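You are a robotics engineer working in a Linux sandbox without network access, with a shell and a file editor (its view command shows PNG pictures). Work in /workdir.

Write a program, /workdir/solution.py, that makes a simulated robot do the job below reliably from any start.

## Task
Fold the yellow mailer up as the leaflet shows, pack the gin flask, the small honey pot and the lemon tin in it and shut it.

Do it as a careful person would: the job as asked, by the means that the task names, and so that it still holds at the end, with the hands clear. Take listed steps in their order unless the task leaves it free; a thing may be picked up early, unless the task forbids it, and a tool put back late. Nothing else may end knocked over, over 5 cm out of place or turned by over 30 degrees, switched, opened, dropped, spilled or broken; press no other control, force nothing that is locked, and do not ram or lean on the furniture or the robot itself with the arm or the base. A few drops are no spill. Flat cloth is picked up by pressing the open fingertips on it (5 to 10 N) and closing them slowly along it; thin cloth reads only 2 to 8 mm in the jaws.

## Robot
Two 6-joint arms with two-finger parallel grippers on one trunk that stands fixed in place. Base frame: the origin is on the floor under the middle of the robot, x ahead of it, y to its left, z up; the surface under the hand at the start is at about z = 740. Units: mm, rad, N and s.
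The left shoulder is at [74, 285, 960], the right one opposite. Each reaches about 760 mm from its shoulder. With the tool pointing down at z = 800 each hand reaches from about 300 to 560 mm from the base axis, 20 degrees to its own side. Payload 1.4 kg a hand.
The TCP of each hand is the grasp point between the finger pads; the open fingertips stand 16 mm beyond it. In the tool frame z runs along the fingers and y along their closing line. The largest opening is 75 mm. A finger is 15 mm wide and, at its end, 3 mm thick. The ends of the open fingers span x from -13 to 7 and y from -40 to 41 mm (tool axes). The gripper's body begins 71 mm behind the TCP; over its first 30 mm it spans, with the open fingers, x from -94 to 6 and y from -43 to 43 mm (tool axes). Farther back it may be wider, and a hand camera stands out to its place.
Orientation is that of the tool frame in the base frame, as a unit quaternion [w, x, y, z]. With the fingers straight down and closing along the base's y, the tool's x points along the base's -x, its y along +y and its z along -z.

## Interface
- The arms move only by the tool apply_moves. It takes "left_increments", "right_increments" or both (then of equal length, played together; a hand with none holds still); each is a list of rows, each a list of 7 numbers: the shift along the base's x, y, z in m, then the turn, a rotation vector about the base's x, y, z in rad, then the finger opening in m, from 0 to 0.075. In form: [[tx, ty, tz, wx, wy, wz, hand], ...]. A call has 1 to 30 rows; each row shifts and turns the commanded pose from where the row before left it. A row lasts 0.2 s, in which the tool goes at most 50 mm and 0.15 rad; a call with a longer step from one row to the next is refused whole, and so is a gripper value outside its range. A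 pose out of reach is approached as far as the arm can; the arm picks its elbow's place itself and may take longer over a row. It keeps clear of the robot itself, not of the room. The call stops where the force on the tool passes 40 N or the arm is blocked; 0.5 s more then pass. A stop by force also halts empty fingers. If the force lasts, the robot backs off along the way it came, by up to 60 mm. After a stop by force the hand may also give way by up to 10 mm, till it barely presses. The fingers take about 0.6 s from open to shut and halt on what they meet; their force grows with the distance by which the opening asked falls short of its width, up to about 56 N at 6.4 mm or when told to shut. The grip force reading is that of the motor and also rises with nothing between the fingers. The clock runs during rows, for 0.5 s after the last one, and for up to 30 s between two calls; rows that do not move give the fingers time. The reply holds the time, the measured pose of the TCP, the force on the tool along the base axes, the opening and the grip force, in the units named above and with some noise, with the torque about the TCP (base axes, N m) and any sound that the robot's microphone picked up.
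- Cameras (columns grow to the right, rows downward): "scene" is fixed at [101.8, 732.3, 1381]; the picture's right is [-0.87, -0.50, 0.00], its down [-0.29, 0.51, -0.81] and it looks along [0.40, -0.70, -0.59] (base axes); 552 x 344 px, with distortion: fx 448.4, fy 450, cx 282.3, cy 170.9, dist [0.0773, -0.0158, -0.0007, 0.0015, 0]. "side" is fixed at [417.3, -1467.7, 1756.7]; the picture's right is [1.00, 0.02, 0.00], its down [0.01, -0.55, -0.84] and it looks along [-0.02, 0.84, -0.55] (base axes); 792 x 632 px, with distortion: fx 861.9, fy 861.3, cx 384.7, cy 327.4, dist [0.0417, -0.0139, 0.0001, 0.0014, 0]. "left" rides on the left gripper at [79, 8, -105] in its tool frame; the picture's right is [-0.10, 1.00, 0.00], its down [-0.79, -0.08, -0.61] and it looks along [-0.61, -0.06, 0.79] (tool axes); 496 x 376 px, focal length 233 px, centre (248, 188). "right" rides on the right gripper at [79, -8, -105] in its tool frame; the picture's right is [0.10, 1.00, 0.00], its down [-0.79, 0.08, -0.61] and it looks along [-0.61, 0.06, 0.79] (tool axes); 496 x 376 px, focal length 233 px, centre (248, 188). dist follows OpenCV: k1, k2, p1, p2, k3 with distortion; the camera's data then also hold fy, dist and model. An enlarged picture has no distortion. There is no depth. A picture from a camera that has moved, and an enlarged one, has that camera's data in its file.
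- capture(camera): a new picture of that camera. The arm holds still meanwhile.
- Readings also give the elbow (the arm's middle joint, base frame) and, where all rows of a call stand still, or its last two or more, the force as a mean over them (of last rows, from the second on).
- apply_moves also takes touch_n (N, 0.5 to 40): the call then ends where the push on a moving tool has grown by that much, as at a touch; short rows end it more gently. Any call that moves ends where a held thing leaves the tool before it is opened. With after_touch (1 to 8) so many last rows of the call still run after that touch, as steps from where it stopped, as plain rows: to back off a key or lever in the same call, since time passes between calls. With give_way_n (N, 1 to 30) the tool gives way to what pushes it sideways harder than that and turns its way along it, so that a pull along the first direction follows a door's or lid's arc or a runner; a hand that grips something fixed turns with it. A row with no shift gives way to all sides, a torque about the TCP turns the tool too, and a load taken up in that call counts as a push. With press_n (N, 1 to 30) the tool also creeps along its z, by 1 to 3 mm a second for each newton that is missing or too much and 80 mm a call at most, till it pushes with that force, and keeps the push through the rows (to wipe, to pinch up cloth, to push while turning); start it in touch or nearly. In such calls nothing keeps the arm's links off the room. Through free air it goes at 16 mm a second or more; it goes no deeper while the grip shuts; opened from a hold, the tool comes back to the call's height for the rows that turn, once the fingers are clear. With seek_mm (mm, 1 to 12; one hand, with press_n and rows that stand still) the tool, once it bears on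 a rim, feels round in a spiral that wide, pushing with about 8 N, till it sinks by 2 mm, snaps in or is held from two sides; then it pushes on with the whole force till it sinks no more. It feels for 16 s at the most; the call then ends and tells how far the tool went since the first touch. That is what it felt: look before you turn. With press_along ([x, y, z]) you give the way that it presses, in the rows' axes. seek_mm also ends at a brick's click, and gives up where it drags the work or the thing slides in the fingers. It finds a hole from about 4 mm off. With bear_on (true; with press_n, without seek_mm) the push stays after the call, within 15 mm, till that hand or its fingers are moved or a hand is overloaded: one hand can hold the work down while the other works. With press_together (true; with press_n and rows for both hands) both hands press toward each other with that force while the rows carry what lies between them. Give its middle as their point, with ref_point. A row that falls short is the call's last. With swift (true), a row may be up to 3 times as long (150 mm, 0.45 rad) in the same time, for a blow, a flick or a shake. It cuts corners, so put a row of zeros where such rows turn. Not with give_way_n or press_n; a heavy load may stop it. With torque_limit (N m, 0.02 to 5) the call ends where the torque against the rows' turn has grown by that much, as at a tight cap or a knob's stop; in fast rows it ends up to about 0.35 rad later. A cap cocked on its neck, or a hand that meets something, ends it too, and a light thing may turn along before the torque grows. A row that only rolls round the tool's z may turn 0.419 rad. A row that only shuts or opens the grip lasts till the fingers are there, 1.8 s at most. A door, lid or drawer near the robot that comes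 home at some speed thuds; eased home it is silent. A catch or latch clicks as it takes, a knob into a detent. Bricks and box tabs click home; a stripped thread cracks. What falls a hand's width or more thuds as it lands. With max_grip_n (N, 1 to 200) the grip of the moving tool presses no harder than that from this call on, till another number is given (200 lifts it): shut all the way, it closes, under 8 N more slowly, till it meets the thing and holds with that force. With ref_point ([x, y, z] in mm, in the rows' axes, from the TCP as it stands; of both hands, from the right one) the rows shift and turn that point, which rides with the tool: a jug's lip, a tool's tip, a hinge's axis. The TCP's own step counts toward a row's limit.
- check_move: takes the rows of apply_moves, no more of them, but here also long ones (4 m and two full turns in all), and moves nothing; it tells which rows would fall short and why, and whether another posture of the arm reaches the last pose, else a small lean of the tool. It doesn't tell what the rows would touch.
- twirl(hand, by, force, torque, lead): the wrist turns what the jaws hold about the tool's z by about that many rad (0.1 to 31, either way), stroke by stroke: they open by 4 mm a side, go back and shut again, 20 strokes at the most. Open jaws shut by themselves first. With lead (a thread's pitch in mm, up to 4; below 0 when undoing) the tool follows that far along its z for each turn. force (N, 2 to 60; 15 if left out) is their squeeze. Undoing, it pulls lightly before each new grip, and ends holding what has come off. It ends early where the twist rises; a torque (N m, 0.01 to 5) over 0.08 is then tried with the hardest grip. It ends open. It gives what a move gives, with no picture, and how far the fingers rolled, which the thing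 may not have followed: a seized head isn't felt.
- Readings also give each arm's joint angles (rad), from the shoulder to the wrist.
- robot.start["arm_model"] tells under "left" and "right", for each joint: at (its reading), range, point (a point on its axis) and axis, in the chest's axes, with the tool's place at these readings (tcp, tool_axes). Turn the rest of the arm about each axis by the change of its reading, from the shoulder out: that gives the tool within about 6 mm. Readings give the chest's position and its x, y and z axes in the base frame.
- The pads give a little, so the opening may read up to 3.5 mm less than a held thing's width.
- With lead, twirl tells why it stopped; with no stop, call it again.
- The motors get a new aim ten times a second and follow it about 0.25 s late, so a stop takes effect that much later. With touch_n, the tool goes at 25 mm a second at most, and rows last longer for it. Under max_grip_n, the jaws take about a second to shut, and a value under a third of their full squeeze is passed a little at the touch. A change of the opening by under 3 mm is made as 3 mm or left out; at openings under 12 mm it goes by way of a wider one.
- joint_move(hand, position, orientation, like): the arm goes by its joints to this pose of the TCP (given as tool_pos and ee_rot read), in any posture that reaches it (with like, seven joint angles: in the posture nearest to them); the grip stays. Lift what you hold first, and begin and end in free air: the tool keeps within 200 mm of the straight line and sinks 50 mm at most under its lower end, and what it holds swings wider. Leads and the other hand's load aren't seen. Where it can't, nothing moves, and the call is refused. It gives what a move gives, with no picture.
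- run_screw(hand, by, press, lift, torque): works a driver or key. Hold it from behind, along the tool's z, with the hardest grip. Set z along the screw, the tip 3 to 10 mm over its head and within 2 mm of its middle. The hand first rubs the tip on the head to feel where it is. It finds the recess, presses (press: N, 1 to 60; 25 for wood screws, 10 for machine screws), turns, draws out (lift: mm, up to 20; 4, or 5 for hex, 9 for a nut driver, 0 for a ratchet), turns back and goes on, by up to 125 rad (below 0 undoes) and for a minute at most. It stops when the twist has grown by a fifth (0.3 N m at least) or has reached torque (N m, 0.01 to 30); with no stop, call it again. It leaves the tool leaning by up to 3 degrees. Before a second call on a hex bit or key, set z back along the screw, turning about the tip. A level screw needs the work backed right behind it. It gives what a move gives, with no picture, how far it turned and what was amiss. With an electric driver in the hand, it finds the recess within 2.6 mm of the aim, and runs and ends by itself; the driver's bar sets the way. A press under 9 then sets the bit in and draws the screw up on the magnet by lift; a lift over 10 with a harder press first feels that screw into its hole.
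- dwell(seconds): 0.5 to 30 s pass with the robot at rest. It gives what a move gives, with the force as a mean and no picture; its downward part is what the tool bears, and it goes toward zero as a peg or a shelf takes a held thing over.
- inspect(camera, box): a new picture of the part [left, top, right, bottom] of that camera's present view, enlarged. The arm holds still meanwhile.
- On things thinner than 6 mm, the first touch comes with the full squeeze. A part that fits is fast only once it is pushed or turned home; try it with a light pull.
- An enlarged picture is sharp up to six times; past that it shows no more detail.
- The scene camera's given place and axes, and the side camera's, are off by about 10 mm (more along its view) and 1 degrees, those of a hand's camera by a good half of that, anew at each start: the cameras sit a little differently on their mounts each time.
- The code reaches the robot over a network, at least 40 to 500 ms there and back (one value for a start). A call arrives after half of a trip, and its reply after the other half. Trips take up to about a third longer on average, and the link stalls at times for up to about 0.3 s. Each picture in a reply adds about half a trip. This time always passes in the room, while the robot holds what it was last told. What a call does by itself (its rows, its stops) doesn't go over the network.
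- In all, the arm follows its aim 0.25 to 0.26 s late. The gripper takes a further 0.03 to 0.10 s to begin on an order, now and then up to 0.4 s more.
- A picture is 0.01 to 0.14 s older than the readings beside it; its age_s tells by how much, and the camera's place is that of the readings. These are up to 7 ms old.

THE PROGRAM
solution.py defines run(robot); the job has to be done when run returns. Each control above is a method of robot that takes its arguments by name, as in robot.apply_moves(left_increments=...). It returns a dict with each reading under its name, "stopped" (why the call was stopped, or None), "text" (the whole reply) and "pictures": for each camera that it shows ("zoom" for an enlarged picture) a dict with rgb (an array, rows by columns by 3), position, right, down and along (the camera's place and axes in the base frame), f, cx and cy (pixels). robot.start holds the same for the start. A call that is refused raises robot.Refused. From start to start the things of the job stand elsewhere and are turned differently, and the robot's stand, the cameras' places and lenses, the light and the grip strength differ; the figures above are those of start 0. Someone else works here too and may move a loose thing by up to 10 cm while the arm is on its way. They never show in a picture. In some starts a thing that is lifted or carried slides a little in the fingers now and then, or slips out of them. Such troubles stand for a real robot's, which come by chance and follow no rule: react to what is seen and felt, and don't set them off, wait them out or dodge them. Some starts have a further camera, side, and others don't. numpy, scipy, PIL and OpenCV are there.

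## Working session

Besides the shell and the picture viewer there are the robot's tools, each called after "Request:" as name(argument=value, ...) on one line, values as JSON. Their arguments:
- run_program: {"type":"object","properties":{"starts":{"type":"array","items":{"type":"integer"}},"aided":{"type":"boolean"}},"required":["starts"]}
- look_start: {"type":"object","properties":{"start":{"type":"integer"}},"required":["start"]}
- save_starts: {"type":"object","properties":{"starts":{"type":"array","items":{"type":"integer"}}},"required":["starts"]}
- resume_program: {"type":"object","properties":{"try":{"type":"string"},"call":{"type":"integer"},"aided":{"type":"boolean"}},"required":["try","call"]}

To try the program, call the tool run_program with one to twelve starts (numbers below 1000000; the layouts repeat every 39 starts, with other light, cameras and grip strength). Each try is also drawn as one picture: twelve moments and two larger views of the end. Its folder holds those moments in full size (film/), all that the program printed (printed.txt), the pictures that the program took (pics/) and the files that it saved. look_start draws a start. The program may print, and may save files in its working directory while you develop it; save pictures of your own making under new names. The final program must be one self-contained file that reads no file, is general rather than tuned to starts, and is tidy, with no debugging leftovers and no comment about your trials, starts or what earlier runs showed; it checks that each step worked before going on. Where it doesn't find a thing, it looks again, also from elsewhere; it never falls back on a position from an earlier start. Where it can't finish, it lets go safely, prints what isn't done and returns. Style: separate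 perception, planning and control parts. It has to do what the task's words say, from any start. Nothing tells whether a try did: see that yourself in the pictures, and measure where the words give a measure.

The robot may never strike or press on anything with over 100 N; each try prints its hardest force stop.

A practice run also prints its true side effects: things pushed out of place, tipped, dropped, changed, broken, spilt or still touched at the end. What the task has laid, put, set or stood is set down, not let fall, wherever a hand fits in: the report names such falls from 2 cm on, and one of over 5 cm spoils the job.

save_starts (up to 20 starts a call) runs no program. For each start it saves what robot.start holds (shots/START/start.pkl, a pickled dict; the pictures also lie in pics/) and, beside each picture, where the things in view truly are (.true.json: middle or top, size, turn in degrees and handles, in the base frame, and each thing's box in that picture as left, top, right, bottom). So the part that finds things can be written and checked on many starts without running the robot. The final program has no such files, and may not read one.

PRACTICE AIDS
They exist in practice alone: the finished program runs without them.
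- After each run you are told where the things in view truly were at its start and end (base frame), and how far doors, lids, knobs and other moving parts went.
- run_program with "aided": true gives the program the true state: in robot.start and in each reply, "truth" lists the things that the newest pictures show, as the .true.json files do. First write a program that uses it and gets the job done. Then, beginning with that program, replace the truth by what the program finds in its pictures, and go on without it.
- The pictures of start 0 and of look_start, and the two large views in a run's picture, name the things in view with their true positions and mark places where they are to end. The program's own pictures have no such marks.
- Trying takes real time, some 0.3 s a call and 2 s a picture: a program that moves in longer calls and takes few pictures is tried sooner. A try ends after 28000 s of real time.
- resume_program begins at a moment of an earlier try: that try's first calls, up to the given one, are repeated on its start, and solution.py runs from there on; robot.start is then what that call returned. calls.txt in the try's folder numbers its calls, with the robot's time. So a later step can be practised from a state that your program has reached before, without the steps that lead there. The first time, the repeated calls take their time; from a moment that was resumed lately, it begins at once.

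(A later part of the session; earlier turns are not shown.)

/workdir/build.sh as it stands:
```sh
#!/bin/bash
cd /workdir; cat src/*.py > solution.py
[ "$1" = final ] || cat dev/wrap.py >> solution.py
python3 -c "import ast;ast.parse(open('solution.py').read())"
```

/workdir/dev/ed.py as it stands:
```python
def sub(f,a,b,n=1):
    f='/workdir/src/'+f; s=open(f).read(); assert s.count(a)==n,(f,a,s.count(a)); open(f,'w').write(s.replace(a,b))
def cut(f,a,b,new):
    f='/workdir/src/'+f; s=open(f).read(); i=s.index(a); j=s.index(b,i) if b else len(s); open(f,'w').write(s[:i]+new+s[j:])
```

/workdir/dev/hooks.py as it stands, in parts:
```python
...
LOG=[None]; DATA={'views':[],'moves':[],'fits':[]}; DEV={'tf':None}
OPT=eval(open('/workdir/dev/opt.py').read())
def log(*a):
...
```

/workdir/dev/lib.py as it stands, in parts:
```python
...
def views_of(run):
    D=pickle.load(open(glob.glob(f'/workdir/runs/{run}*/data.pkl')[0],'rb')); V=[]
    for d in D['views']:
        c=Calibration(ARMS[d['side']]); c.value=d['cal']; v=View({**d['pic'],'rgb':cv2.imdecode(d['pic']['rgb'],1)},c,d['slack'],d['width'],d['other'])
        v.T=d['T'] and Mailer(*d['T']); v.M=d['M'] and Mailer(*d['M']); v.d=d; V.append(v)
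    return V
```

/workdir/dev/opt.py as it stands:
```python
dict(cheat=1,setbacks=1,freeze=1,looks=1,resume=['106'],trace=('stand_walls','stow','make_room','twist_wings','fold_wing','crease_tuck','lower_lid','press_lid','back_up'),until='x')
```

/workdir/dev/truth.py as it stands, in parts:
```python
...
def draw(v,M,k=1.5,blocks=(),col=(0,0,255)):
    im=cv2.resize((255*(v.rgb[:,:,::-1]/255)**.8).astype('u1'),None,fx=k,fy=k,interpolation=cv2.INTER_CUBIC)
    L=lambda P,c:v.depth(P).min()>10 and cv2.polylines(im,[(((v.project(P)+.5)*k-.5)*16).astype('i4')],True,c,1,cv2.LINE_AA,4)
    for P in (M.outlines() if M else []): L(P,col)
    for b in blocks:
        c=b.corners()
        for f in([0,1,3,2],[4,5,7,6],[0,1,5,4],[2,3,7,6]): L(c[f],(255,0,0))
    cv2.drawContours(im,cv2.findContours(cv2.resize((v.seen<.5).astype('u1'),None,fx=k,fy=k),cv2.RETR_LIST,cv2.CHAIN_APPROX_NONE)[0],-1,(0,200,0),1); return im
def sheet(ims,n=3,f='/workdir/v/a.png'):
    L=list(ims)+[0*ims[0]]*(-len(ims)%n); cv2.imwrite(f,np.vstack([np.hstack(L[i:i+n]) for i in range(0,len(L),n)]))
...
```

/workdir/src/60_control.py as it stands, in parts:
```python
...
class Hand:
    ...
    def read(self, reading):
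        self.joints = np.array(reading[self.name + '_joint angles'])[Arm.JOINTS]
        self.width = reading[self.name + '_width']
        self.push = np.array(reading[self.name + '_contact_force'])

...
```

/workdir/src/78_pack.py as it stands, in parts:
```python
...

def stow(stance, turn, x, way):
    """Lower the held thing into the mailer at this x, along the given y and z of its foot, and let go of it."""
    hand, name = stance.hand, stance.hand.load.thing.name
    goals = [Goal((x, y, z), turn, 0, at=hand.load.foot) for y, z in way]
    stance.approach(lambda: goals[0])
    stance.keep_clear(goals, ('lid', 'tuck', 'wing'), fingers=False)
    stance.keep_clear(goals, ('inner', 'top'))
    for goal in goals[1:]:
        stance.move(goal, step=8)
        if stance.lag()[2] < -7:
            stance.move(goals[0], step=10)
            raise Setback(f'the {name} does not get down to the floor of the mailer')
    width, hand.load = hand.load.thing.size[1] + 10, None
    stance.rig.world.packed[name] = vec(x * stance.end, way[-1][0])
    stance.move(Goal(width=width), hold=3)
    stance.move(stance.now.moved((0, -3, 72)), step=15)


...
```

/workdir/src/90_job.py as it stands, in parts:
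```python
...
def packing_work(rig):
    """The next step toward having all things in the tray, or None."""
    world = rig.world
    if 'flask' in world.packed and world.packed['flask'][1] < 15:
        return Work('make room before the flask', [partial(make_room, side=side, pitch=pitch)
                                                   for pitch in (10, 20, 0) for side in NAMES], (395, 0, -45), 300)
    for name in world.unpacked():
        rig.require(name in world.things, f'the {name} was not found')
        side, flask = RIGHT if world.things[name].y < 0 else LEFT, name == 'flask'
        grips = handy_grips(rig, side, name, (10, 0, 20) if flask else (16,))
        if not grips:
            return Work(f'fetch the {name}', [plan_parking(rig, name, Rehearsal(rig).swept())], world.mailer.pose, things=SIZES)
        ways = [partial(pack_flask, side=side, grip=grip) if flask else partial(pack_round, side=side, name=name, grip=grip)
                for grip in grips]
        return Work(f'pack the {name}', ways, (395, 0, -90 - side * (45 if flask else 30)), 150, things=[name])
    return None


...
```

```bash
cd /workdir && sed -n 2198p solution.py; cat src/50_plan.py
```

```text
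    stance.keep_clear(goals, ('lid', 'tuck', 'wing'), fingers=False)

# ======================================================================================
# Planning: what stands where, and free ways between
# ======================================================================================

@dataclass
class World:
    """All that is known about the counter."""
    mailer: Mailer = None
    things: dict = field(default_factory=dict)
    fixtures: list = field(default_factory=list)
    counter: tuple = (150., 900., -700., 700.)
    packed: dict = field(default_factory=dict)

    def unpacked(self):
        return [name for name in SIZES if name not in self.packed]

    def on_counter(self, points, margin):
        front, back, right, left = self.counter
        x, y = points[..., 0], points[..., 1]
        return (x > front + margin) & (x < back - margin) & (y > right + margin) & (y < left - margin)

    def solids(self, mailer=True, but=None):
        blocks = self.fixtures + [thing.block() for name, thing in self.things.items() if name != but]
        return blocks + (self.mailer.blocks() if mailer and self.mailer else [])


def clearance(centres, radii, blocks):
    """For each set of spheres, the gap to the nearest block."""
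    if not blocks:
        return np.full(centres.shape[:-2], 1e3)
    turns = np.array([block.turn for block in blocks], 'f4')
    origins = np.array([block.centre @ block.turn for block in blocks], 'f4').ravel()
    halves = np.array([block.half for block in blocks], 'f4').ravel()
    local = centres.reshape(-1, 3).astype('f4') @ np.hstack(turns) - origins
    outside = np.maximum(np.abs(local) - halves, 0).reshape(*centres.shape[:-1], -1, 3)
    return (np.sqrt(np.einsum('...i,...i', outside, outside).min(-1)) - radii).min(-1)


def arm_gap(a, b):
    """The gap between the hulls of the two arms."""
    squares = (a * a).sum(-1)[..., :, None] + (b * b).sum(-1)[..., None, :] - 2 * a @ np.swapaxes(b, -1, -2)
    return (np.sqrt(np.maximum(squares, 0)) - RADII[:, None] - RADII).min((-1, -2))


def body_gap(arm, q):
    """At these joint readings, the hand's gap to the zones round trunk and shoulder that the robot keeps it out of."""
    place, turn = arm.pose(q)
    centres, radii = place[..., None, :] + arm.guard[:, :3] @ np.swapaxes(turn, -1, -2), arm.guard[:, 3]
    column = (norm(centres[..., :2] - arm.foot[:2]) - radii).min(-1) - 88
    return np.minimum(column, clearance(centres, radii, [GUARDED]) - 5)


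def counter_gap(centres):
    """How far all of a hand but its fingers is above the counter."""
    return (centres[..., ~FINGER, 2] - RADII[~FINGER]).min(-1) - TABLE - 2


class Router:
    """Finds a way for one arm, straight in its joints or over a few stops, that touches nothing."""
    MARGIN = 14
    LEVERS = vec(420, 450, 350, 230, 190, 90)
    LOW, HIGH = Arm.LOW + vec(0.05, 0.05, 0.45, 0.05, 0.25, 0.05), Arm.HIGH - vec(0.05, 0.05, 0.05, 0.05, 0.25, 0.05)

    def __init__(self, arm, offsets, width, blocks, other, load=None):
        self.arm, self.offsets, self.width, self.blocks, self.other, self.load = arm, offsets, width, blocks, other, load
        self.ends = self.tight = None

    def gaps(self, q):
        centres = self.arm.spheres(q, self.width)
        gap = np.minimum(clearance(centres, RADII, self.blocks), (centres[..., 2] - RADII).min(-1) - TABLE)
        if self.load:
            carried = self.load.spheres(*self.arm.pose(q))
            gap = np.minimum(gap, clearance(carried[..., :3], carried[..., 3], self.blocks))
            gap = np.minimum(gap, (carried[..., 2] - carried[..., 3]).min(-1) - TABLE)
        return np.minimum(gap, np.minimum(body_gap(self.arm, q - self.offsets), arm_gap(centres, self.other) - 8) + 6)

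    def line(self, a, b):
        count = int(np.abs(b - a) @ self.LEVERS / 26) + 1
        return a + (b - a) * np.linspace(0, 1, count + 1)[:, None]

    def reach(self, a, b):
        """How far the arm gets on the line from a to b; the margin is waived near the ends of the route."""
        q = self.line(a, b)
        away = norm(self.arm.pose(q)[0][:, None] - self.ends)
        free = self.gaps(q) >= np.minimum(self.MARGIN, (self.tight - 2 + 0.1 * away).min(1))
        return b if free.all() else q[max(free.argmin() - 1, 0)]

    def route(self, start, end):
        """The stops, as joint angles, on a way from start to end; or None."""
        ends = np.array([start, end])
        (self.ends, turns), self.tight = self.arm.pose(ends), self.gaps(ends)
        if self.reach(start, end) is end:
            return [end]
        trees = [[start]], [[end]]
        for tree, place, turn in zip(trees, self.ends, turns):
            shifts = [h * Z - d * turn[:, 2] for d, h in ((0, 50), (0, 130), (60, 0), (60, 70), (120, 0))]
            stops, room = self.arm.solve(place + np.array(shifts), np.array([turn] * len(shifts)))
            tree += [tree[0] + [self.reach(tree[0][0], stop)] for stop in stops[room > 0.02]]
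        pairs = sorted(itertools.product(*trees), key=lambda pair: self.length(pair[0] + pair[1][::-1]))
        stops = next((a + b[::-1] for a, b in pairs[:20] if self.reach(a[-1], b[-1]) is b[-1]), None) or self.search(trees)
        return stops and self.shorten(stops)[1:]

    def length(self, stops):
        return norm(np.diff(stops, axis=0) * self.LEVERS).sum()

    def search(self, trees):
        """Grow branches from both ends until they meet."""
        def nearest(tree, q):
            return tree[int(norm((vec(*(branch[-1] for branch in tree)) - q) * self.LEVERS).argmin())]

        random = np.random.default_rng(0)
        for k in range(900):
            tree, other = trees[k % 2], trees[1 - k % 2]
            aim = np.clip(tree[random.integers(len(tree))][-1] + 0.3 * random.normal(size=6), self.LOW, self.HIGH)
            branch = nearest(tree, aim)
            tree.append(branch + [self.reach(branch[-1], aim)])
            meeting = nearest(other, tree[-1][-1])
            if self.reach(tree[-1][-1], meeting[-1]) is meeting[-1]:
                return (tree[-1] + meeting[::-1])[::1 - 2 * (k % 2)]
        return None

    def shorten(self, stops):
        """Pull each stop toward its neighbours as far as the way stays free, or leave it out."""
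        for _ in range(3):
            kept = stops[:1]
            for stop, after in zip(stops[1:-1], stops[2:]):
                if self.reach(kept[-1], after) is not after:
                    pulled = (stop + share * ((kept[-1] + after) / 2 - stop) for share in (0.5, 0.2))
                    kept.append(next((q for q in pulled if self.reach(kept[-1], q) is q and self.reach(q, after) is after), stop))
            stops = kept + stops[-1:]
        return stops


def viewpoints(arm, target, turns, distances):
    """Hand poses whose camera sees the target in the free upper part of its picture."""
    turns = np.array([turn for turn in turns for _ in distances])
    reach = np.tile(distances, len(turns) // len(distances))[:, None]
    places = target - reach * (turns @ unit(vec(-0.4, 0, 1))) - turns @ arm.camera[0]
    return places, turns

def attitudes(side, yaw, pitch):
    """Hand orientations to look from, those nearest to the given one first."""
    triples = itertools.product((0, 30, -30, 50, 70, 90, -60), (10, 25, 40, -10), (0, 25, -25))
    triples = sorted(triples, key=lambda t: abs(t[0] - yaw) + 1.5 * abs(t[1] - pitch) + 1.5 * abs(t[2]))
    return [tool(side * yaw, pitch, side * roll) for yaw, pitch, roll in triples]


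# ======================================================================================
# Planning: where to lay the mailer and the things
# ======================================================================================

def pose_gap(a, b):
    """How far apart two poses of the mailer are, roughly in mm at its rim."""
    return norm(a[..., :2] - b[..., :2]) + 3 * np.abs(wrap(a[..., 2] - b[..., 2]))


def pose_line(a, b):
    """Poses that lead from a to b."""
    change = np.r_[b[:2] - a[:2], wrap(b[2] - a[2])]
    return a + change * np.linspace(0, 1, int(pose_gap(a, b) / 22) + 2)[1:, None]


def placed(points, poses):
    """Points of the mailer's frame, at each of these poses."""
    return points @ np.swapaxes(about(Z, poses[:, 2]), 1, 2) + (poses * [1, 1, 0] + (TABLE + CARD / 2) * Z)[:, None]


def pose_room(world, poses):
    """The room that the mailer, folded as it is, has at each pose: to the fixtures and on the counter."""
    corners = np.vstack([np.vstack([o, (o + np.roll(o, 1, 0)) / 2]) for o in world.mailer.at(0, 0, 0).outlines()])
    rim = placed(corners - (TABLE + CARD / 2) * Z, poses)
    support = placed(PANELS['base'][3], poses)[..., 0].min(1) - world.counter[0] + 25
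    return np.minimum(clearance(rim, 0, world.fixtures + [TRUNK]), support)


def poses_near(world, wanted):
    """The poses at which the mailer has room, those nearest to the wanted one first."""
    offsets = np.array(list(itertools.product(range(-60, 101, 20), range(-200, 121, 25), range(-40, 41, 10))), float)
    poses = wanted + offsets
    poses = poses[np.argsort(pose_gap(poses, wanted) + 0.5 * np.abs(offsets[:, 0]))]
    for chunk in np.array_split(poses, 16):
        yield from chunk[pose_room(world, chunk) > 14]


def slides(world, target):
    """Ways to slide the mailer to a pose without meeting a fixture, as arrays of poses; the shortest first."""
    start = world.mailer.pose
    least = min(6, pose_room(world, start[None])[0] - 1)
    middle = pose_line(start, target)
    middle = middle[len(middle) // 2]
    stops = [middle + offset for offset in itertools.product(range(-120, 81, 40), range(-160, 161, 40), (-30, 0, 30))]
    stops += [np.r_[start[:2], target[2]], np.r_[target[:2], start[2]]]
    stops.sort(key=lambda stop: pose_gap(start, stop) + pose_gap(stop, target))
    for legs in [[target]] + [[stop, target] for stop in stops]:
        poses = np.vstack([pose_line(a, b) for a, b in zip([start] + legs, legs)])
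        if pose_room(world, poses).min() >= least:
            yield poses


def grasp_of(thing, yaw, pitch):
    """The hand round a thing; for the flask, yaw counts from the way its cap points."""
    flask = thing.name == 'flask'
    middle = thing.foot + about(Z, thing.yaw) @ vec(-7 * flask, 0, thing.size[2] / 2 + 1)
    return Goal(middle, tool(yaw + thing.yaw * flask, pitch), min(OPEN, thing.size[1] + 24), at=-6 * Z)


def grips_of(name, side, pitches):
    yaws = (0, 180) if name == 'flask' else side * vec(15, 45, -15, 75, -45, 105)
    return [(yaw, pitch) for pitch in pitches for yaw in yaws]


class Load:
    """A held thing: where it was taken from, and how it sits in the hand that took it at this pose."""

    def __init__(self, thing, place, turn):
        self.thing, self.turn, self.foot = thing, turn, (thing.foot - place) @ turn * [1, 0, 1]
        counts, inner = np.ceil(thing.size / 20).astype(int), thing.size / 2 - 9
        points = np.array(list(itertools.product(*map(np.linspace, -inner, inner, counts + 1))))
        if thing.name != 'flask':
            points[:, :2] *= np.minimum(inner[0] / np.maximum(norm(points[:, :2]), 1), 1)[:, None]
        block = thing.block()
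        self.points = self.foot + (points @ block.turn.T + block.centre - thing.foot) @ turn

    def spheres(self, place, turn):
        return np.insert(place[..., None, :] + self.points @ np.swapaxes(turn, -1, -2), 3, 9, -1)


def room_for(thing, swept):
    """The gap between a thing and some spheres."""
    return (thing.block().distance(swept[:, :3]) - swept[:, 3]).min(initial=1e3)


def parking_places(world, thing, swept, busy):
    """Free places for a thing, clear of the swept spheres and best well away from the busy point."""
    spots = np.array([(x, y, TABLE) for x in range(230, 600, 25) for y in range(-550, 551, 25)], float)
    spots = spots[world.on_counter(spots, 30 + thing.size[0] / 2)]
    radius = norm(thing.size[:2]) / 2
    spots = spots[clearance(spots[:, None] + 15 * Z, radius, world.solids(but=thing.name)) > 35]
    cost = norm(spots - thing.foot) + np.abs(spots[:, 0] - 380) + 4 * np.maximum(370 - norm(spots[:, :2] - busy), 0)
    for spot in spots[np.argsort(cost)]:
        if (norm(swept[:, :2] - spot[:2]) - swept[:, 3]).min(initial=1e3) > radius + 20:
            yield spot


# ======================================================================================
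# Planning: hand poses on the mailer, in its frame and for its right end
# ======================================================================================

@dataclass
class Goal:
    """A waypoint of a hand; what is left out stays. at is the point of the hand that goes to place."""
    place: np.ndarray = None
    turn: np.ndarray = None
    width: float = None
    force: np.ndarray = None
    at: np.ndarray = None

    def __post_init__(self):
        for name in ('place', 'force', 'at'):
            if getattr(self, name) is not None:
                setattr(self, name, np.asarray(getattr(self, name), float))

    def after(self, last):
        """This waypoint in full, for the point between the fingertips."""
        turn = last.turn if self.turn is None else self.turn
        place = last.place if self.place is None else self.place - (0 if self.at is None else turn @ self.at)
        return Goal(place, turn, last.width if self.width is None else self.width,
                    last.force if self.force is None else self.force)

    def moved(self, shift, **changes):
        return replace(self, place=self.place + shift, **changes)

    def back(self, distance, **changes):
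        """The same waypoint, drawn back along the fingers."""
        return self.moved(-distance * self.turn[:, 2], **changes)

    def swung(self, point, axis, degrees, **changes):
        turn = about(axis, degrees)
        return replace(self, place=point + turn @ (self.place - point), turn=turn @ self.turn, **changes)


NO_FORCE = np.zeros(3)


def resting(side):
    return Goal((320, -300 * side, 950), tool(0, 10), OPEN, NO_FORCE)


def facing(yaw=0, pitch=0, roll=0):
    """As tool, for a hand that faces the lid."""
    return tool(yaw + 90, pitch, roll)


def leaning(pitch, roll):
    return about(Y, roll) @ facing(0, pitch)


def on_panel(name, angles, point, along, camera, **rest):
    """Fingertips at a point of a panel's flat coordinates, with the fingers and the camera in its plane."""
    turn, origin = folded(name, angles)
    return Goal(origin + turn @ vec(*point), turn @ axes(vec(*along, 0), vec(*camera, 0)), **rest)


def outside_of(name, angles, point, gap=CARD / 2):
    """A point just off a panel's outer face, and the direction that folds the panel further."""
    turn, origin = folded(name, angles)
    return origin + turn @ vec(*point, -gap), turn[:, 2]


def round_crease(crease, y, angle, radius, inward=0., onward=0., gap=0., **rest):
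    """A fingertip on an arc about a crease along y, pushing toward the crease and along the arc."""
    out, ahead = vec(cos(angle), 0, sin(angle)), vec(-sin(angle), 0, cos(angle))
    return Goal(vec(crease, y, 0) + radius * out - gap * ahead, force=onward * ahead - inward * out, **rest)


def on_ear(wall, rise, fold, pitch, along=26, up=24):
    """A pinch on the upright ear of the front (-1) or back (1) wall, which has risen by some degrees."""
    place = (90 + up * cos(fold), wall * (54 + along * cos(rise) - up * sin(rise)), along * sin(rise) + up * cos(rise))
    return Goal(place, facing(0, pitch), 30, at=-2 * Z)


def on_front_wall(rise, slant, width=None):
    """A pinch on the front wall's free edge, with the hand slanted toward the wall's end."""
    return on_panel('front', {'front': rise}, (55, -96, 0), (-sin(slant), cos(slant)), (1, 0), width=width)


def on_inner_wall(outer, top, inner, radius, gap=CARD / 2):
    return outside_of('innerR', {'outerR': outer, 'topR': top, 'innerR': inner}, (158.2 + radius, 0), gap)


def outer_tip_at(place, roll, width, **rest):
    """The outer finger's lowest corner at a place beside the middle of a side wall."""
    return Goal(np.asarray(place) - 4 * Y, leaning(35, roll), width, at=(5, -width / 2, 0), **rest)


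def astride_wall(outer, inner, **rest):
    """The outer fingertip at one place and the inner one at another."""
    span = inner - np.asarray(outer)
    return outer_tip_at(outer, bearing(-span[0], span[2]), norm(span), **rest)



def on_wing(fold, lid=0, twist=None, **rest):
    """A pinch on a wing, from above and outside; twist is the fold that the hand is turned for, if another."""
    def pinch(angle):
        return on_panel('wingR', {'back': 90, 'lid': lid, 'wingR': angle}, (100, 176, 0),
                        (-sin(62), -cos(62)), (cos(62), -sin(62)), **rest)

    return replace(pinch(fold), turn=pinch(fold if twist is None else twist).turn)


def round_wing(fold, lid, behind, **rest):
    """One fingertip on the outer face of a folding wing, and the other so far behind the lid."""
    x = max(54, 82 + 34 * cos(fold) + CARD / 2 * sin(fold))
    ahead = 34 * sin(fold) - CARD / 2 * cos(fold) + 3 * max(0, -cos(fold))
    return on_panel('lid', {'back': 90, 'lid': lid}, (x, 176, (ahead - behind) / 2),
                    (-sin(60), -cos(60)), (cos(60), -sin(60)), width=ahead + behind, **rest)


def on_tuck(fold, lid, twist=None, **rest):
    """A pinch on the tuck flap, as on_wing."""
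    def pinch(angle):
        return on_panel('tuck', {'back': 90, 'lid': lid, 'tuck': angle}, (38, 248, 0),
                        (-cos(70), -sin(70)), (sin(70), -cos(70)), **rest)

    return replace(pinch(fold), turn=pinch(fold if twist is None else twist).turn)


def astride_lid(lid, tuck, radius=36, gap=0., span=None, **rest):
    """One fingertip on the tuck flap and the other on the lid, or else level with the first and a span behind it."""
    angles = {'back': 90, 'lid': lid, 'tuck': tuck}
    ahead = outside_of('tuck', angles, (-15, 216.7 + radius), CARD / 2 + gap)[0]
    between_tips = outside_of('lid', angles, (-15, 184))[0] - ahead if span is None else span * Y
    return Goal(ahead + between_tips / 2, about(X, bearing(*between_tips[1:])) @ facing(90, 25), norm(between_tips), at=5 * X, **rest)


def on_lid(lid, gap, **rest):
    """Shut fingers over the lid, near its front edge."""
    return Goal(outside_of('lid', {'back': 90, 'lid': lid}, (0, 195), gap)[0], facing(45, 20), 0, **rest)
```

```bash
cd /workdir && python3 - <<'E'
exec(open('/workdir/dev/ed.py').read())
sub('90_job.py',"(10, 0, 20) if flask else (16,))","PACKING_PITCHES[name])")
sub('78_pack.py',"def stow(","PACKING_PITCHES = {'flask': (10, 0, 20), 'pot': (16,), 'tin': (19,)}\n\n\ndef stow(")
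open('dev/opt.py','w').write("dict(cheat=1,setbacks=1,freeze=1,looks=1,resume=['107','108'],trace=('stow','make_room','twist_wings','fold_wing','crease_tuck','lower_lid','press_lid','back_up'),until='x')")
E
./build.sh; cat > dev/c1.py <<'E'
exec(open('/workdir/dev/lib.py').read())
V=views_of('108_start12')
sheet([draw(V[i],V[i].T,1.5) for i in (20,23)],2)
E
python3 dev/c1.py
```

```text
(no output)
```

Request:
resume_program(try="107_start29", call=25, aided=true)

```text
start 29: the program ran to its end; ended at 74 s after 3 calls; force stops 0; side effects: none; picture: runs/109_start29/film.png
truly, at the start (base frame, mm): yellow mailer middle [401.0, -20.0, 741.0], turned -76.0 degrees; gin flask middle [346.0, 313.0, 751.0], turned -55.0 degrees; yellow mailer inside top [405.0, -19.0, 743.0], turned -76.0 degrees; small honey pot middle [472.0, -344.0, 756.0], turned 55.0 degrees; lemon tin middle [394.0, -281.0, 749.0], turned 110.0 degrees; yellow mailer left front ear middle [295.0, 71.0, 741.0], turned to -0.0 degrees (shut 90.0, open 0.0); yellow mailer left outer wall middle [372.0, 99.0, 741.0], turned to -0.0 degrees (shut 90.0, open 0.0); yellow mailer left wall top middle [364.0, 130.0, 741.0], turned to 0.0 degrees (shut 90.0, open 0.0); yellow mailer left inner wall middle [357.0, 161.0, 741.0], turned to 0.0 degrees (shut 90.0, open 0.0); yellow mailer right front ear middle [349.0, -150.0, 741.0], turned to -0.0 degrees (shut 90.0, open 0.0); yellow mailer front wall middle [321.0, -40.0, 741.0], turned to 0.0 degrees (shut 90.0, open 0.0); yellow mailer left back ear middle [453.0, 110.0, 741.0], turned to 0.0 degrees (shut 90.0, open 0.0); yellow mailer right inner wall middle [445.0, -201.0, 741.0], turned to 0.0 degrees (shut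 90.0, open 0.0); yellow mailer right wall top middle [438.0, -170.0, 741.0], turned to 0.0 degrees (shut 90.0, open 0.0); yellow mailer right outer wall middle [430.0, -139.0, 741.0], turned to -0.0 degrees (shut 90.0, open 0.0); yellow mailer back wall middle [482.0, 0.0, 741.0], turned to -0.0 degrees (shut 90.0, open 0.0)
truly, at the end (base frame, mm): yellow mailer middle [401.0, -20.0, 741.0], turned -76.0 degrees; gin flask middle [346.0, 313.0, 751.0], turned -55.0 degrees; yellow mailer inside top [405.0, -19.0, 743.0], turned -76.0 degrees; small honey pot middle [472.0, -344.0, 756.0], turned 55.0 degrees; lemon tin middle [394.0, -281.0, 749.0], turned 110.0 degrees; yellow mailer left inner wall middle [357.0, 161.0, 741.0], turned to 0.0 degrees (shut 90.0, open 0.0); box leaflet middle [613.0, 374.0, 873.0], turned -94.0 degrees; yellow mailer left wall top middle [364.0, 130.0, 741.0], turned to 0.0 degrees (shut 90.0, open 0.0); absinthe glass middle [315.0, -775.0, 786.0], turned -90.0 degrees; yellow mailer left back ear middle [453.0, 110.0, 741.0], turned to 0.0 degrees (shut 90.0, open 0.0); yellow mailer left outer wall middle [372.0, 99.0, 741.0], turned to -0.0 degrees (shut 90.0, open 0.0); yellow mailer left lid wing middle [537.0, 119.0, 741.0], turned to 0.0 degrees (shut 90.0, open 0.0); slotted spoon middle [446.0, -794.0, 759.0], turned -90.0 degrees; yellow mailer left front ear middle [295.0, 71.0, 741.0], turned to -0.0 degrees (shut 90.0, open 0.0); spoon rest middle [465.0, -820.0, 749.0], turned -90.0 degrees; yellow mailer right inner wall middle [445.0, -201.0, 741.0], turned to 0.0 degrees (shut 90.0, open 0.0)
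truly, parts that move: yellow mailer left front ear turns from 90 (shut) to 0 (open) degrees: -0 at the start, -0 to -0 on the way, -0 at the end; yellow mailer left outer wall turns from 90 (shut) to 0 (open) degrees: -0 at the start, -0 to -0 on the way, -0 at the end; yellow mailer left wall top turns from 90 (shut) to 0 (open) degrees: 0 at the start, 0 to 0 on the way, 0 at the end; yellow mailer left inner wall turns from 90 (shut) to 0 (open) degrees: 0 at the start, 0 to 0 on the way, 0 at the end; yellow mailer right front ear turns from 90 (shut) to 0 (open) degrees: -0 at the start, -0 to -0 on the way, -0 at the end; yellow mailer front wall turns from 90 (shut) to 0 (open) degrees: 0 at the start, 0 to 0 on the way, 0 at the end; yellow mailer left back ear turns from 90 (shut) to 0 (open) degrees: 0 at the start, 0 to 0 on the way, 0 at the end; yellow mailer right inner wall turns from 90 (shut) to 0 (open) degrees: 0 at the start, 0 to 0 on the way, 0 at the end
```

View /workdir/v/a.png

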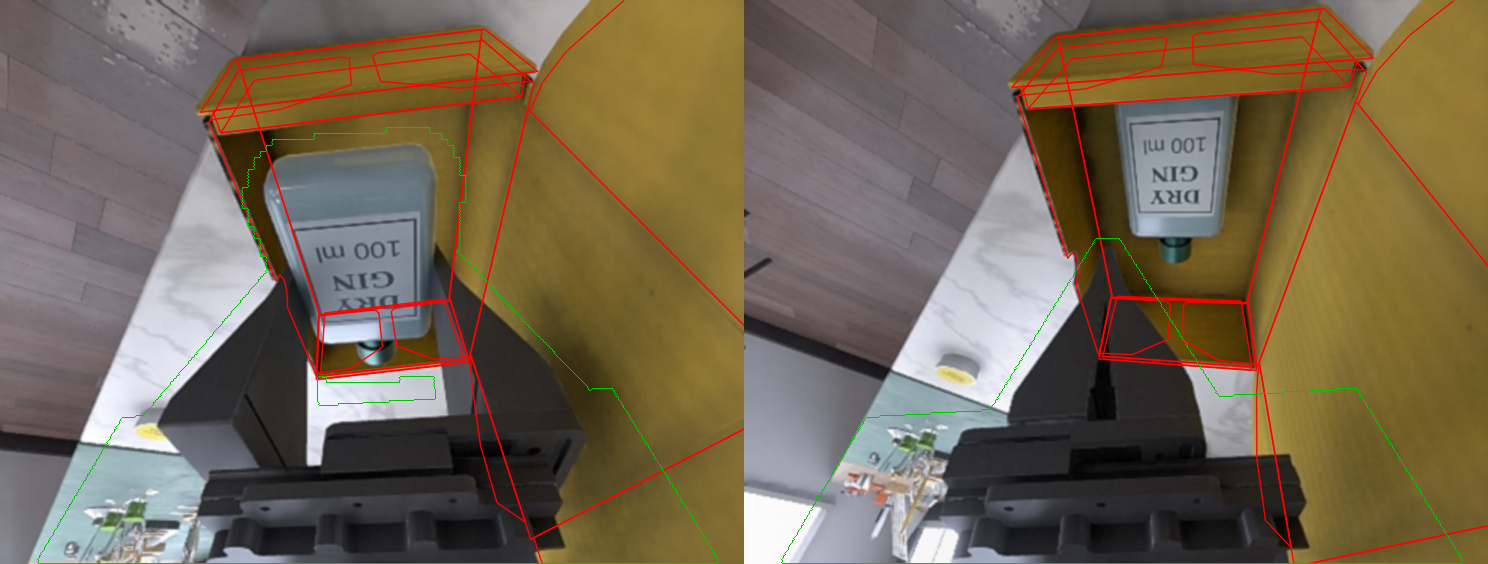

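Request:
resume_program(try="107_start29", call=458, aided=true)

```text
start 29: the program ran to its end; ended at 1488 s after 208 calls; force stops 0; side effects: none; picture: runs/110_start29/film.png
truly, at the start (base frame, mm): yellow mailer middle [401.0, -20.0, 741.0], turned -76.0 degrees; gin flask middle [346.0, 313.0, 751.0], turned -55.0 degrees; yellow mailer inside top [405.0, -19.0, 743.0], turned -76.0 degrees; small honey pot middle [472.0, -344.0, 756.0], turned 55.0 degrees; lemon tin middle [394.0, -281.0, 749.0], turned 110.0 degrees; yellow mailer left front ear middle [295.0, 71.0, 741.0], turned to -0.0 degrees (shut 90.0, open 0.0); yellow mailer left outer wall middle [372.0, 99.0, 741.0], turned to -0.0 degrees (shut 90.0, open 0.0); yellow mailer left wall top middle [364.0, 130.0, 741.0], turned to 0.0 degrees (shut 90.0, open 0.0); yellow mailer left inner wall middle [357.0, 161.0, 741.0], turned to 0.0 degrees (shut 90.0, open 0.0); yellow mailer right front ear middle [349.0, -150.0, 741.0], turned to -0.0 degrees (shut 90.0, open 0.0); yellow mailer front wall middle [321.0, -40.0, 741.0], turned to 0.0 degrees (shut 90.0, open 0.0); yellow mailer left back ear middle [453.0, 110.0, 741.0], turned to 0.0 degrees (shut 90.0, open 0.0); yellow mailer right inner wall middle [445.0, -201.0, 741.0], turned to 0.0 degrees (shut 90.0, open 0.0); yellow mailer right wall top middle [438.0, -170.0, 741.0], turned to 0.0 degrees (shut 90.0, open 0.0); yellow mailer right outer wall middle [430.0, -139.0, 741.0], turned to -0.0 degrees (shut 90.0, open 0.0); yellow mailer back wall middle [482.0, 0.0, 741.0], turned to -0.0 degrees (shut 90.0, open 0.0)
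truly, at the end (base frame, mm): yellow mailer middle [274.0, 4.0, 741.0], turned -91.0 degrees; gin flask middle [297.0, 27.0, 754.0], turned 177.0 degrees; yellow mailer inside top [278.0, 4.0, 743.0], turned -91.0 degrees; small honey pot middle [249.0, 45.0, 759.0], turned 38.0 degrees; lemon tin middle [252.0, -28.0, 752.0], turned 96.0 degrees; yellow mailer right lid wing middle [299.0, -84.0, 850.0], turned to 75.8 degrees (shut 90.0, open 0.0); yellow mailer left lid wing middle [304.0, 90.0, 850.0], turned to 75.6 degrees (shut 90.0, open 0.0); yellow mailer tuck flap middle [290.0, 3.0, 908.0], turned to 74.0 degrees (shut 90.0, open 0.0); yellow mailer right wall top middle [272.0, -86.0, 800.0], turned to 79.6 degrees (shut 90.0, open 0.0); yellow mailer left wall top middle [277.0, 94.0, 800.0], turned to 79.7 degrees (shut 90.0, open 0.0); yellow mailer lid middle [322.0, 3.0, 852.0], turned to 6.0 degrees (shut 90.0, open 0.0); yellow mailer right outer wall middle [272.0, -90.0, 771.0], turned to 89.6 degrees (shut 90.0, open 0.0); yellow mailer right inner wall middle [272.0, -83.0, 772.0], turned to 99.6 degrees (shut 90.0, open 0.0); yellow mailer left outer wall middle [277.0, 97.0, 771.0], turned to 89.6 degrees (shut 90.0, open 0.0); yellow mailer left inner wall middle [277.0, 90.0, 772.0], turned to 99.5 degrees (shut 90.0, open 0.0); yellow mailer right front ear middle [241.0, -86.0, 769.0], turned to 89.5 degrees (shut 90.0, open 0.0)
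truly, parts that move: yellow mailer left front ear turns from 90 (shut) to 0 (open) degrees: -0 at the start, -0 to 89.5 on the way, 89.5 at the end; yellow mailer left outer wall turns from 90 (shut) to 0 (open) degrees: -0 at the start, -0 to 89.6 on the way, 89.6 at the end; yellow mailer left wall top turns from 90 (shut) to 0 (open) degrees: 0 at the start, 0 to 79.7 on the way, 79.7 at the end; yellow mailer left inner wall turns from 90 (shut) to 0 (open) degrees: 0 at the start, 0 to 99.7 on the way, 99.5 at the end; yellow mailer right front ear turns from 90 (shut) to 0 (open) degrees: -0 at the start, -0 to 89.5 on the way, 89.5 at the end; yellow mailer front wall turns from 90 (shut) to 0 (open) degrees: 0 at the start, 0 to 89.7 on the way, 89.7 at the end; yellow mailer left back ear turns from 90 (shut) to 0 (open) degrees: 0 at the start, 0 to 89.5 on the way, 89.5 at the end; yellow mailer right inner wall turns from 90 (shut) to 0 (open) degrees: 0 at the start, 0 to 101.3 on the way, 99.6 at the end
```

```bash
cd /workdir && cat runs/110_start29/log.txt | cut -c1-150
```

```text
RESUME /workdir/runs/107_start29/s458.pkl 0.0020
458 DO pack_round s=1 n=tin g=[15. 19.] 0.1s
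  472 v1 look stow r q0.93/214 d[-2.2  2.5  0.7] tip[ 0.4 -0.3  0.2] err[-0.1  0.2  0.4] 
  . 475 stow r 31,-14,43 lag 4,0,-2 w50.4  front=89 back=89 feR=90 beR=90 oR=90 tR=79 iR=100 feL=90 beL=90 oL=90 tL=80 iL=100
  . 476 stow r 33,-14,20 lag 2,0,-0 w50.4 
  . 477 stow r 31,-14,12 lag 4,1,-6 w50.4 
  . 478 stow r 30,-15,13 lag 5,2,-7 w62.4 
  . 479 stow r 32,-19,76 lag 3,3,2 w62.4 
 484 v3 STOCK q0.75 [ 391.    1. -119.] err[ 1.5 -2.5  0.4]  | lid=-1 tuck=-0 wR=0 wL=1 flask[-23.  24.  12.]y-1 pot[-38. -24.  18.] tin[ 30. -21.  10
484 DO slide_by_side s=1 e=1 p=35 p=[391.   0. -90.] 0.1s
  488 v4 look pinch_side r q0.87/263 d[ 0.7  0.2 -0. ] tip[-0.1 -0.2 -0.5] err[ 2.2 -2.2  0.4] 
  494 v5 look drag r q0.74/150 d[0.5 0.3 0.5] tip[0. 0. 0.] err[ 0.9 -2.6  1.1] 
 501 v7 STOCK q0.89 [392.   1. -90.] err[-0.4 -1.6  0.3]  | lid=-1 tuck=-0 wR=0 wL=1 flask[-23.  25.  12.]y-1 pot[-38. -24.  18.] tin[ 31. -20.  10.]
501 DO twist_wings  0.1s
  503 v8 look pinch_wing r q0.92/275 d[1.  0.5 0.6] tip[ 0.  -0.2 -0.7] err[ 0.6 -1.1  1. ] 
  508 v9 look pinch_wing l q0.90/174 d[-1.8  2.  -0.9] tip[ 0.3 -0.7 -1. ] err[-2.1 -2.2  0. ] 
  . 512 twist_wi r 94,42,123 lag -1,-2,-0 w1.9 l -91,41,126 lag -2,-1,-3 w1.9 box 2,5,-1 wR=55 wL=56
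  . 513 twist_wi r 93,42,122 lag -1,-1,-0 w25.9  wR=40
  . 514 twist_wi r 112,10,143 lag 3,-2,1 w25.9 
  . 515 twist_wi l -90,41,126 lag -2,-1,-4 w25.9  wL=42
  . 516 twist_wi l -113,9,143 lag -3,-2,1 w25.9 
 520 v11 STOCK q0.89 [397.  -1. -91.] err[-0.  -2.   0.4] wL=47/42 | lid=0 tuck=-0 wR=40 wL=42 flask[-24.  24.  12.]y-1 pot[-38. -25.  18.] tin[ 31. -
520 DO fold_wing s=1 0.0s
  522 v12 look pinch_wing l q0.93/230 d[ 1.2  0.8 -0.6] tip[-0.3 -0.3 -0. ] err[ 1.2 -1.2 -0.2] 
  527 v13 look fold_wing r q0.87/395 d[0.4 1.1 0.8] tip[-0.2 -0.1 -0.1] err[ 1.6 -1.1  0.6] 
  . 530 fold_win r 49,43,124 lag 5,2,-2 w21.4 box -18,-17,-15 wL=56
  . 531 fold_win r 131,42,119 lag 1,-0,3 w39.4 box -20,-19,-17 wL=58
  . 532 fold_win l -94,43,122 lag -2,-1,-0 w20.2  wL=46
  . 533 fold_win l -124,15,140 lag -2,0,3 w20.0  wL=42
 537 v15 STOCK q0.88 [ 378.   19. -107.] err[ 1.1 -2.   0.3] wR=47/40 | lid=1 tuck=1 wR=40 wL=42 flask[-22.  24.  12.]y-2 pot[-36. -26.  18.] tin[ 33.
537 DO slide_by_side s=1 e=1 p=35 p=[391.   0. -90.] 0.1s
  541 v16 look pinch_side r q0.86/251 d[ 0.6 -0.2  0.5] tip[-0.2  0.2  0.3] err[ 1.7 -2.2  0.8] 
  548 v17 look drag r q0.74/139 d[-3.7 -1.2  0. ] tip[0. 0. 0.] err[ 0.7 -1.1 -0.2] wR=40/31
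 555 v19 STOCK q0.90 [388.   5. -89.] err[-0.4 -2.7  0.2] wL=50/42 | lid=-0 tuck=1 wR=30 wL=42 flask[-23.  23.  12.]y-1 pot[-36. -26.  18.] tin[ 33. -
555 DO fold_wing s=1 0.1s
  557 v20 look pinch_wing l q0.92/233 d[ 1.4  0.2 -0.4] tip[-0.4 -0.2 -0. ] err[ 1.  -2.4 -0.2] 
  562 v21 look fold_wing r q0.84/388 d[0.2 2.1 1. ] tip[-0.1 -0.3 -0.1] err[ 1.2 -0.3  0.7] 
  . 564 fold_win r 55,43,121 lag -1,3,1 w21.3 box -2,0,-1 wR=145
  . 565 fold_win r 133,43,122 lag -0,-0,0 w39.8  wR=76
  . 566 fold_win l -93,44,123 lag -2,-2,-1 w20.0 
  . 567 fold_win l -126,15,142 lag 1,0,2 w20.0 
 571 v23 STOCK q0.90 [389.   7. -90.] err[-1.9 -2.3  0.2] wL=47/42 | lid=-1 tuck=1 wR=76 wL=42 flask[-23.  24.  12.]y-2 pot[-36. -25.  18.] tin[ 33. -
571 DO fold_wing s=-1 0.1s
  574 v24 look pinch_wing r q0.61/163 d[1.5 2.3 1.4] tip[0. 0. 0.] err[-0.3  0.   1.5] 
  582 v25 look fold_wing l q0.85/455 d[-2.2 -0.4 -1.3] tip[ 1.   0.2 -0.3] err[-0.6 -0.4 -0. ] 
  . 586 fold_win l -55,41,121 lag 1,4,1 w21.9 box 4,0,1 wL=144
  . 587 fold_win l -130,42,123 lag -2,0,-1 w39.8  wL=76
  . 588 fold_win r 86,42,124 lag 1,-3,-2 w20.0 
  . 589 fold_win r 96,5,145 lag 2,-3,-2 w20.0 
 594 v27 STOCK q0.89 [389.   5. -88.] err[-0.4 -2.1  0.4]  | lid=-0 tuck=1 wR=76 wL=76 flask[-24.  24.  12.]y-1 pot[-36. -25.  18.] tin[ 34. -22.  10.
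594 DO crease_tuck s=1 0.1s
  597 v28 look pinch_wing l q0.73/154 d[-0.2 -0.2 -1. ] tip[-0.1 -0.   0.1] err[-0.6 -2.3 -0.5] 
  605 v29 look crease_tuc r q0.84/173 d[0.4 0.2 0.8] tip[-0.  -0.2 -0.4] err[-1.2 -2.1  0.3] 
  . 609 crease_t r 36,54,196 lag 2,-0,-2 w49.9 box 1,2,-0
  . 610 crease_t r 36,51,194 lag 2,3,0 w2.1 box 3,8,3 tuck=20 wL=72
  . 611 crease_t r 38,29,180 lag -0,-2,-1 w1.9 l -86,37,122 lag -1,-1,0 w1.9 box 1,5,0 tuck=60 wL=76
  . 612 crease_t r 36,29,180 lag 2,-2,-2 w50.2  tuck=44
  . 613 crease_t r 51,-8,201 lag 2,-1,-2 w50.2 
  . 614 crease_t l -86,38,122 lag -0,-1,0 w14.1 
  . 615 crease_t l -93,-1,144 lag -3,-1,-1 w14.1 
 621 v31 STOCK q0.86 [391.   4. -88.] err[-1.  -1.7  0.5] wR=81/76 | lid=1 tuck=44 wR=76 wL=76 flask[-23.  23.  12.]y-2 pot[-39. -27.  18.] tin[ 32. -
621 DO lower_lid s=-1 0.1s
  624 v32 look back_up r q0.74/114 d[-1.3  2.   1.3] tip[ 0.3 -0.1  0.7] err[-2.4  0.3  1.7] 
  . 626 back_up r 21,65,-1 lag -1,-1,-2 w0.0 box 2,-0,-2
  629 v33 look lower_lid l q0.92/61 d[ 2.2 -1.2 -0.2] tip[-1.3  0.6 -0.3] err[-0.2 -0.8  1.6] 
  . 635 lower_li l 19,-1,107 lag 0,-22,-12 w40.2 box -0,-9,0 back=91 lid=21 tuck=135
636 STOP stopped in row 3 (left hand): the held thing left the tool; the commanded pose is now the measured one [] lower_lid:2344
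  . 637 lower_li r 17,66,-1 lag 1,-1,-1 w0.0 l 25,-12,90 lag -6,-32,-21 w53.0 box 1,-24,-2 lid=12 tuck=83
  . 637 lower_li l 25,-12,90 lag -6,-32,-21 w53.0 
638 STOP stopped in row 3 (left hand): the held thing left the tool; the commanded pose is now the measured one [] lower_lid:2346
  . 639 lower_li r 18,67,-2 lag -0,-1,-1 w0.0 l 16,-42,109 lag 4,-2,5 w52.3 box -7,-62,-1 lid=6 tuck=74
  . 639 lower_li l 16,-42,109 lag 4,-2,5 w52.3 
  . 640 lower_li r 47,80,40 lag -2,-0,6 w0.0 
 645 v35 STOCK q0.87 [328.   8. -88.] err[-1.5 -0.9 -0.1] wR=84/76 wL=85/76 | lid=6 tuck=70 wR=76 wL=76 flask[-24.  23.  12.]y-2 pot[-41. -26.  18.] t
645 DO lower_lid s=1 1.5s
  648 v36 look back_up l q0.61/98 d[-0.  -1.2 -2.3] tip[0. 0. 0.] err[-1.6 -2.1 -2.3] 
  . 651 back_up l -21,64,-1 lag 1,-0,-2 w0.0 box 1,2,2 tuck=70
  653 v37 look lower_lid r q0.97/59 d[-0.1 -0.4  0.9] tip[ 0.1  0.3 -0.1] err[-1.7 -2.5 -1.4] 
  . 658 lower_li r -15,-7,97 lag -4,-15,-2 w40.2 box 1,-20,-1 lid=21 tuck=132
  . 659 lower_li r -19,-10,86 lag -1,-33,-17 w52.0 box -1,-26,-2 lid=12 tuck=89
  . 660 lower_li r -13,-40,107 lag -6,-3,8 w51.8 box 2,-61,-2 lid=6 tuck=77
  . 661 lower_li l -47,76,41 lag 1,4,4 w0.0 
 666 v39 STOCK q0.86 [264.   5. -91.] err[-0.4 -0.4 -0. ] wL=81/76 | lid=6 tuck=74 wR=76 wL=76 flask[-24.  22.  12.]y-2 pot[-40. -26.  18.] tin[ 32. -
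PRINT Setback while trying to lower the lid: no way was found to lower the lid.
   at ['plan:99', 'plan:2506', 'plan_work:2478', 'require:1605'] front=90 back=91 lid=6 tuck=74 feR=90 beR=90 oR=90 tR=80 iR=100 wR=76 feL=90 beL=90 o
END calls 666 cpu 13 clock None
```

```bash
cd /workdir && grep -n "^def " dev/ops.py | tr '\n' ' ' | cut -c1-1500; echo
```

```text
12:def hold(m,x=45,y=10,w=70,F=20): 14:def park(m): m.go(W(F=(0,0,0))); m.go([m.up(100),W(m.B(190,-10,130),m.R(0,15,0))]) 15:def scoop(m,x,y,pitch,w=36,F=6): 20:def polar(m,x0,y,t,r,at,off=0,fr=0,ft=0,**kw): 23:def ear(m,name,y,pitch): 29:def flap(m,pitch=0): 33:def onear(m,wall,th,s,t,x=90): 36:def grab(m,wall,th,pitch,s=26,t=24,tag=''): 42:def drop(m,d=55): m.go(W(w=28,F=(0,0,0)),hold=2); m.go(away(m.e,m.h,d)) 43:def stroke(m,wall,deg,F=0,to=None): 50:def carry(m,c,yaw): 55:def chamfer(wall,th,t): 57:def span(m,a,b,x,pitch=0,dz=0,**kw): 61:def wallgrip(m,f,d=0,x=55,**kw): s=m.s; return onpanel(m.e,'front',{'front':f},(s*(x+.42*d),-96-.9*d),(-s*.42,.9),(s,0),**kw) 62:def TR(m,pitch,roll): return rv(m.e.V(0,1,0)*np.radians(m.s*roll))@m.R(0,pitch,0) 63:def onin(al,be,ga,r,off=1.5): 65:def tipat(m,P,pitch,roll,w,inner=False,y=-4,**kw): 68:def strad(m,O,I,pitch,**kw): 70:def pass_a(m,pitch=35): 78:def pass_b(m,pitch=35): 89:def seat(m): 98:def holdwall(m,pitch=35): 100:def nudge(m,wall,pitch=35): 103:def turn(m,c,yaw): 106:def put(m,p,yaw,z,to,w,grip): 112:def wing(m,w=56): 122:def tuck(m,beta=70): 132:def holdfront(m,pitch=45,y=-30): 135:def letgo(m): 137:def onwing(m,a,lid,d=0,p=62,**kw): 140:def pinchwing(m): 143:def tuck2(m,beta=70): 153:def both(e,fn,**kw): e.path(right=fn(Side(e,1)),left=fn(Side(e,-1)),**kw) 154:def twistwings(e): 159:def drag(e,pitch=45): 169:def sandwich(m,a,lid,p=60,r=34,l=64,w=None,back=4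,**kw): 173:def overfold(e,top=54): 187:def squeeze(m): 195:def b
```

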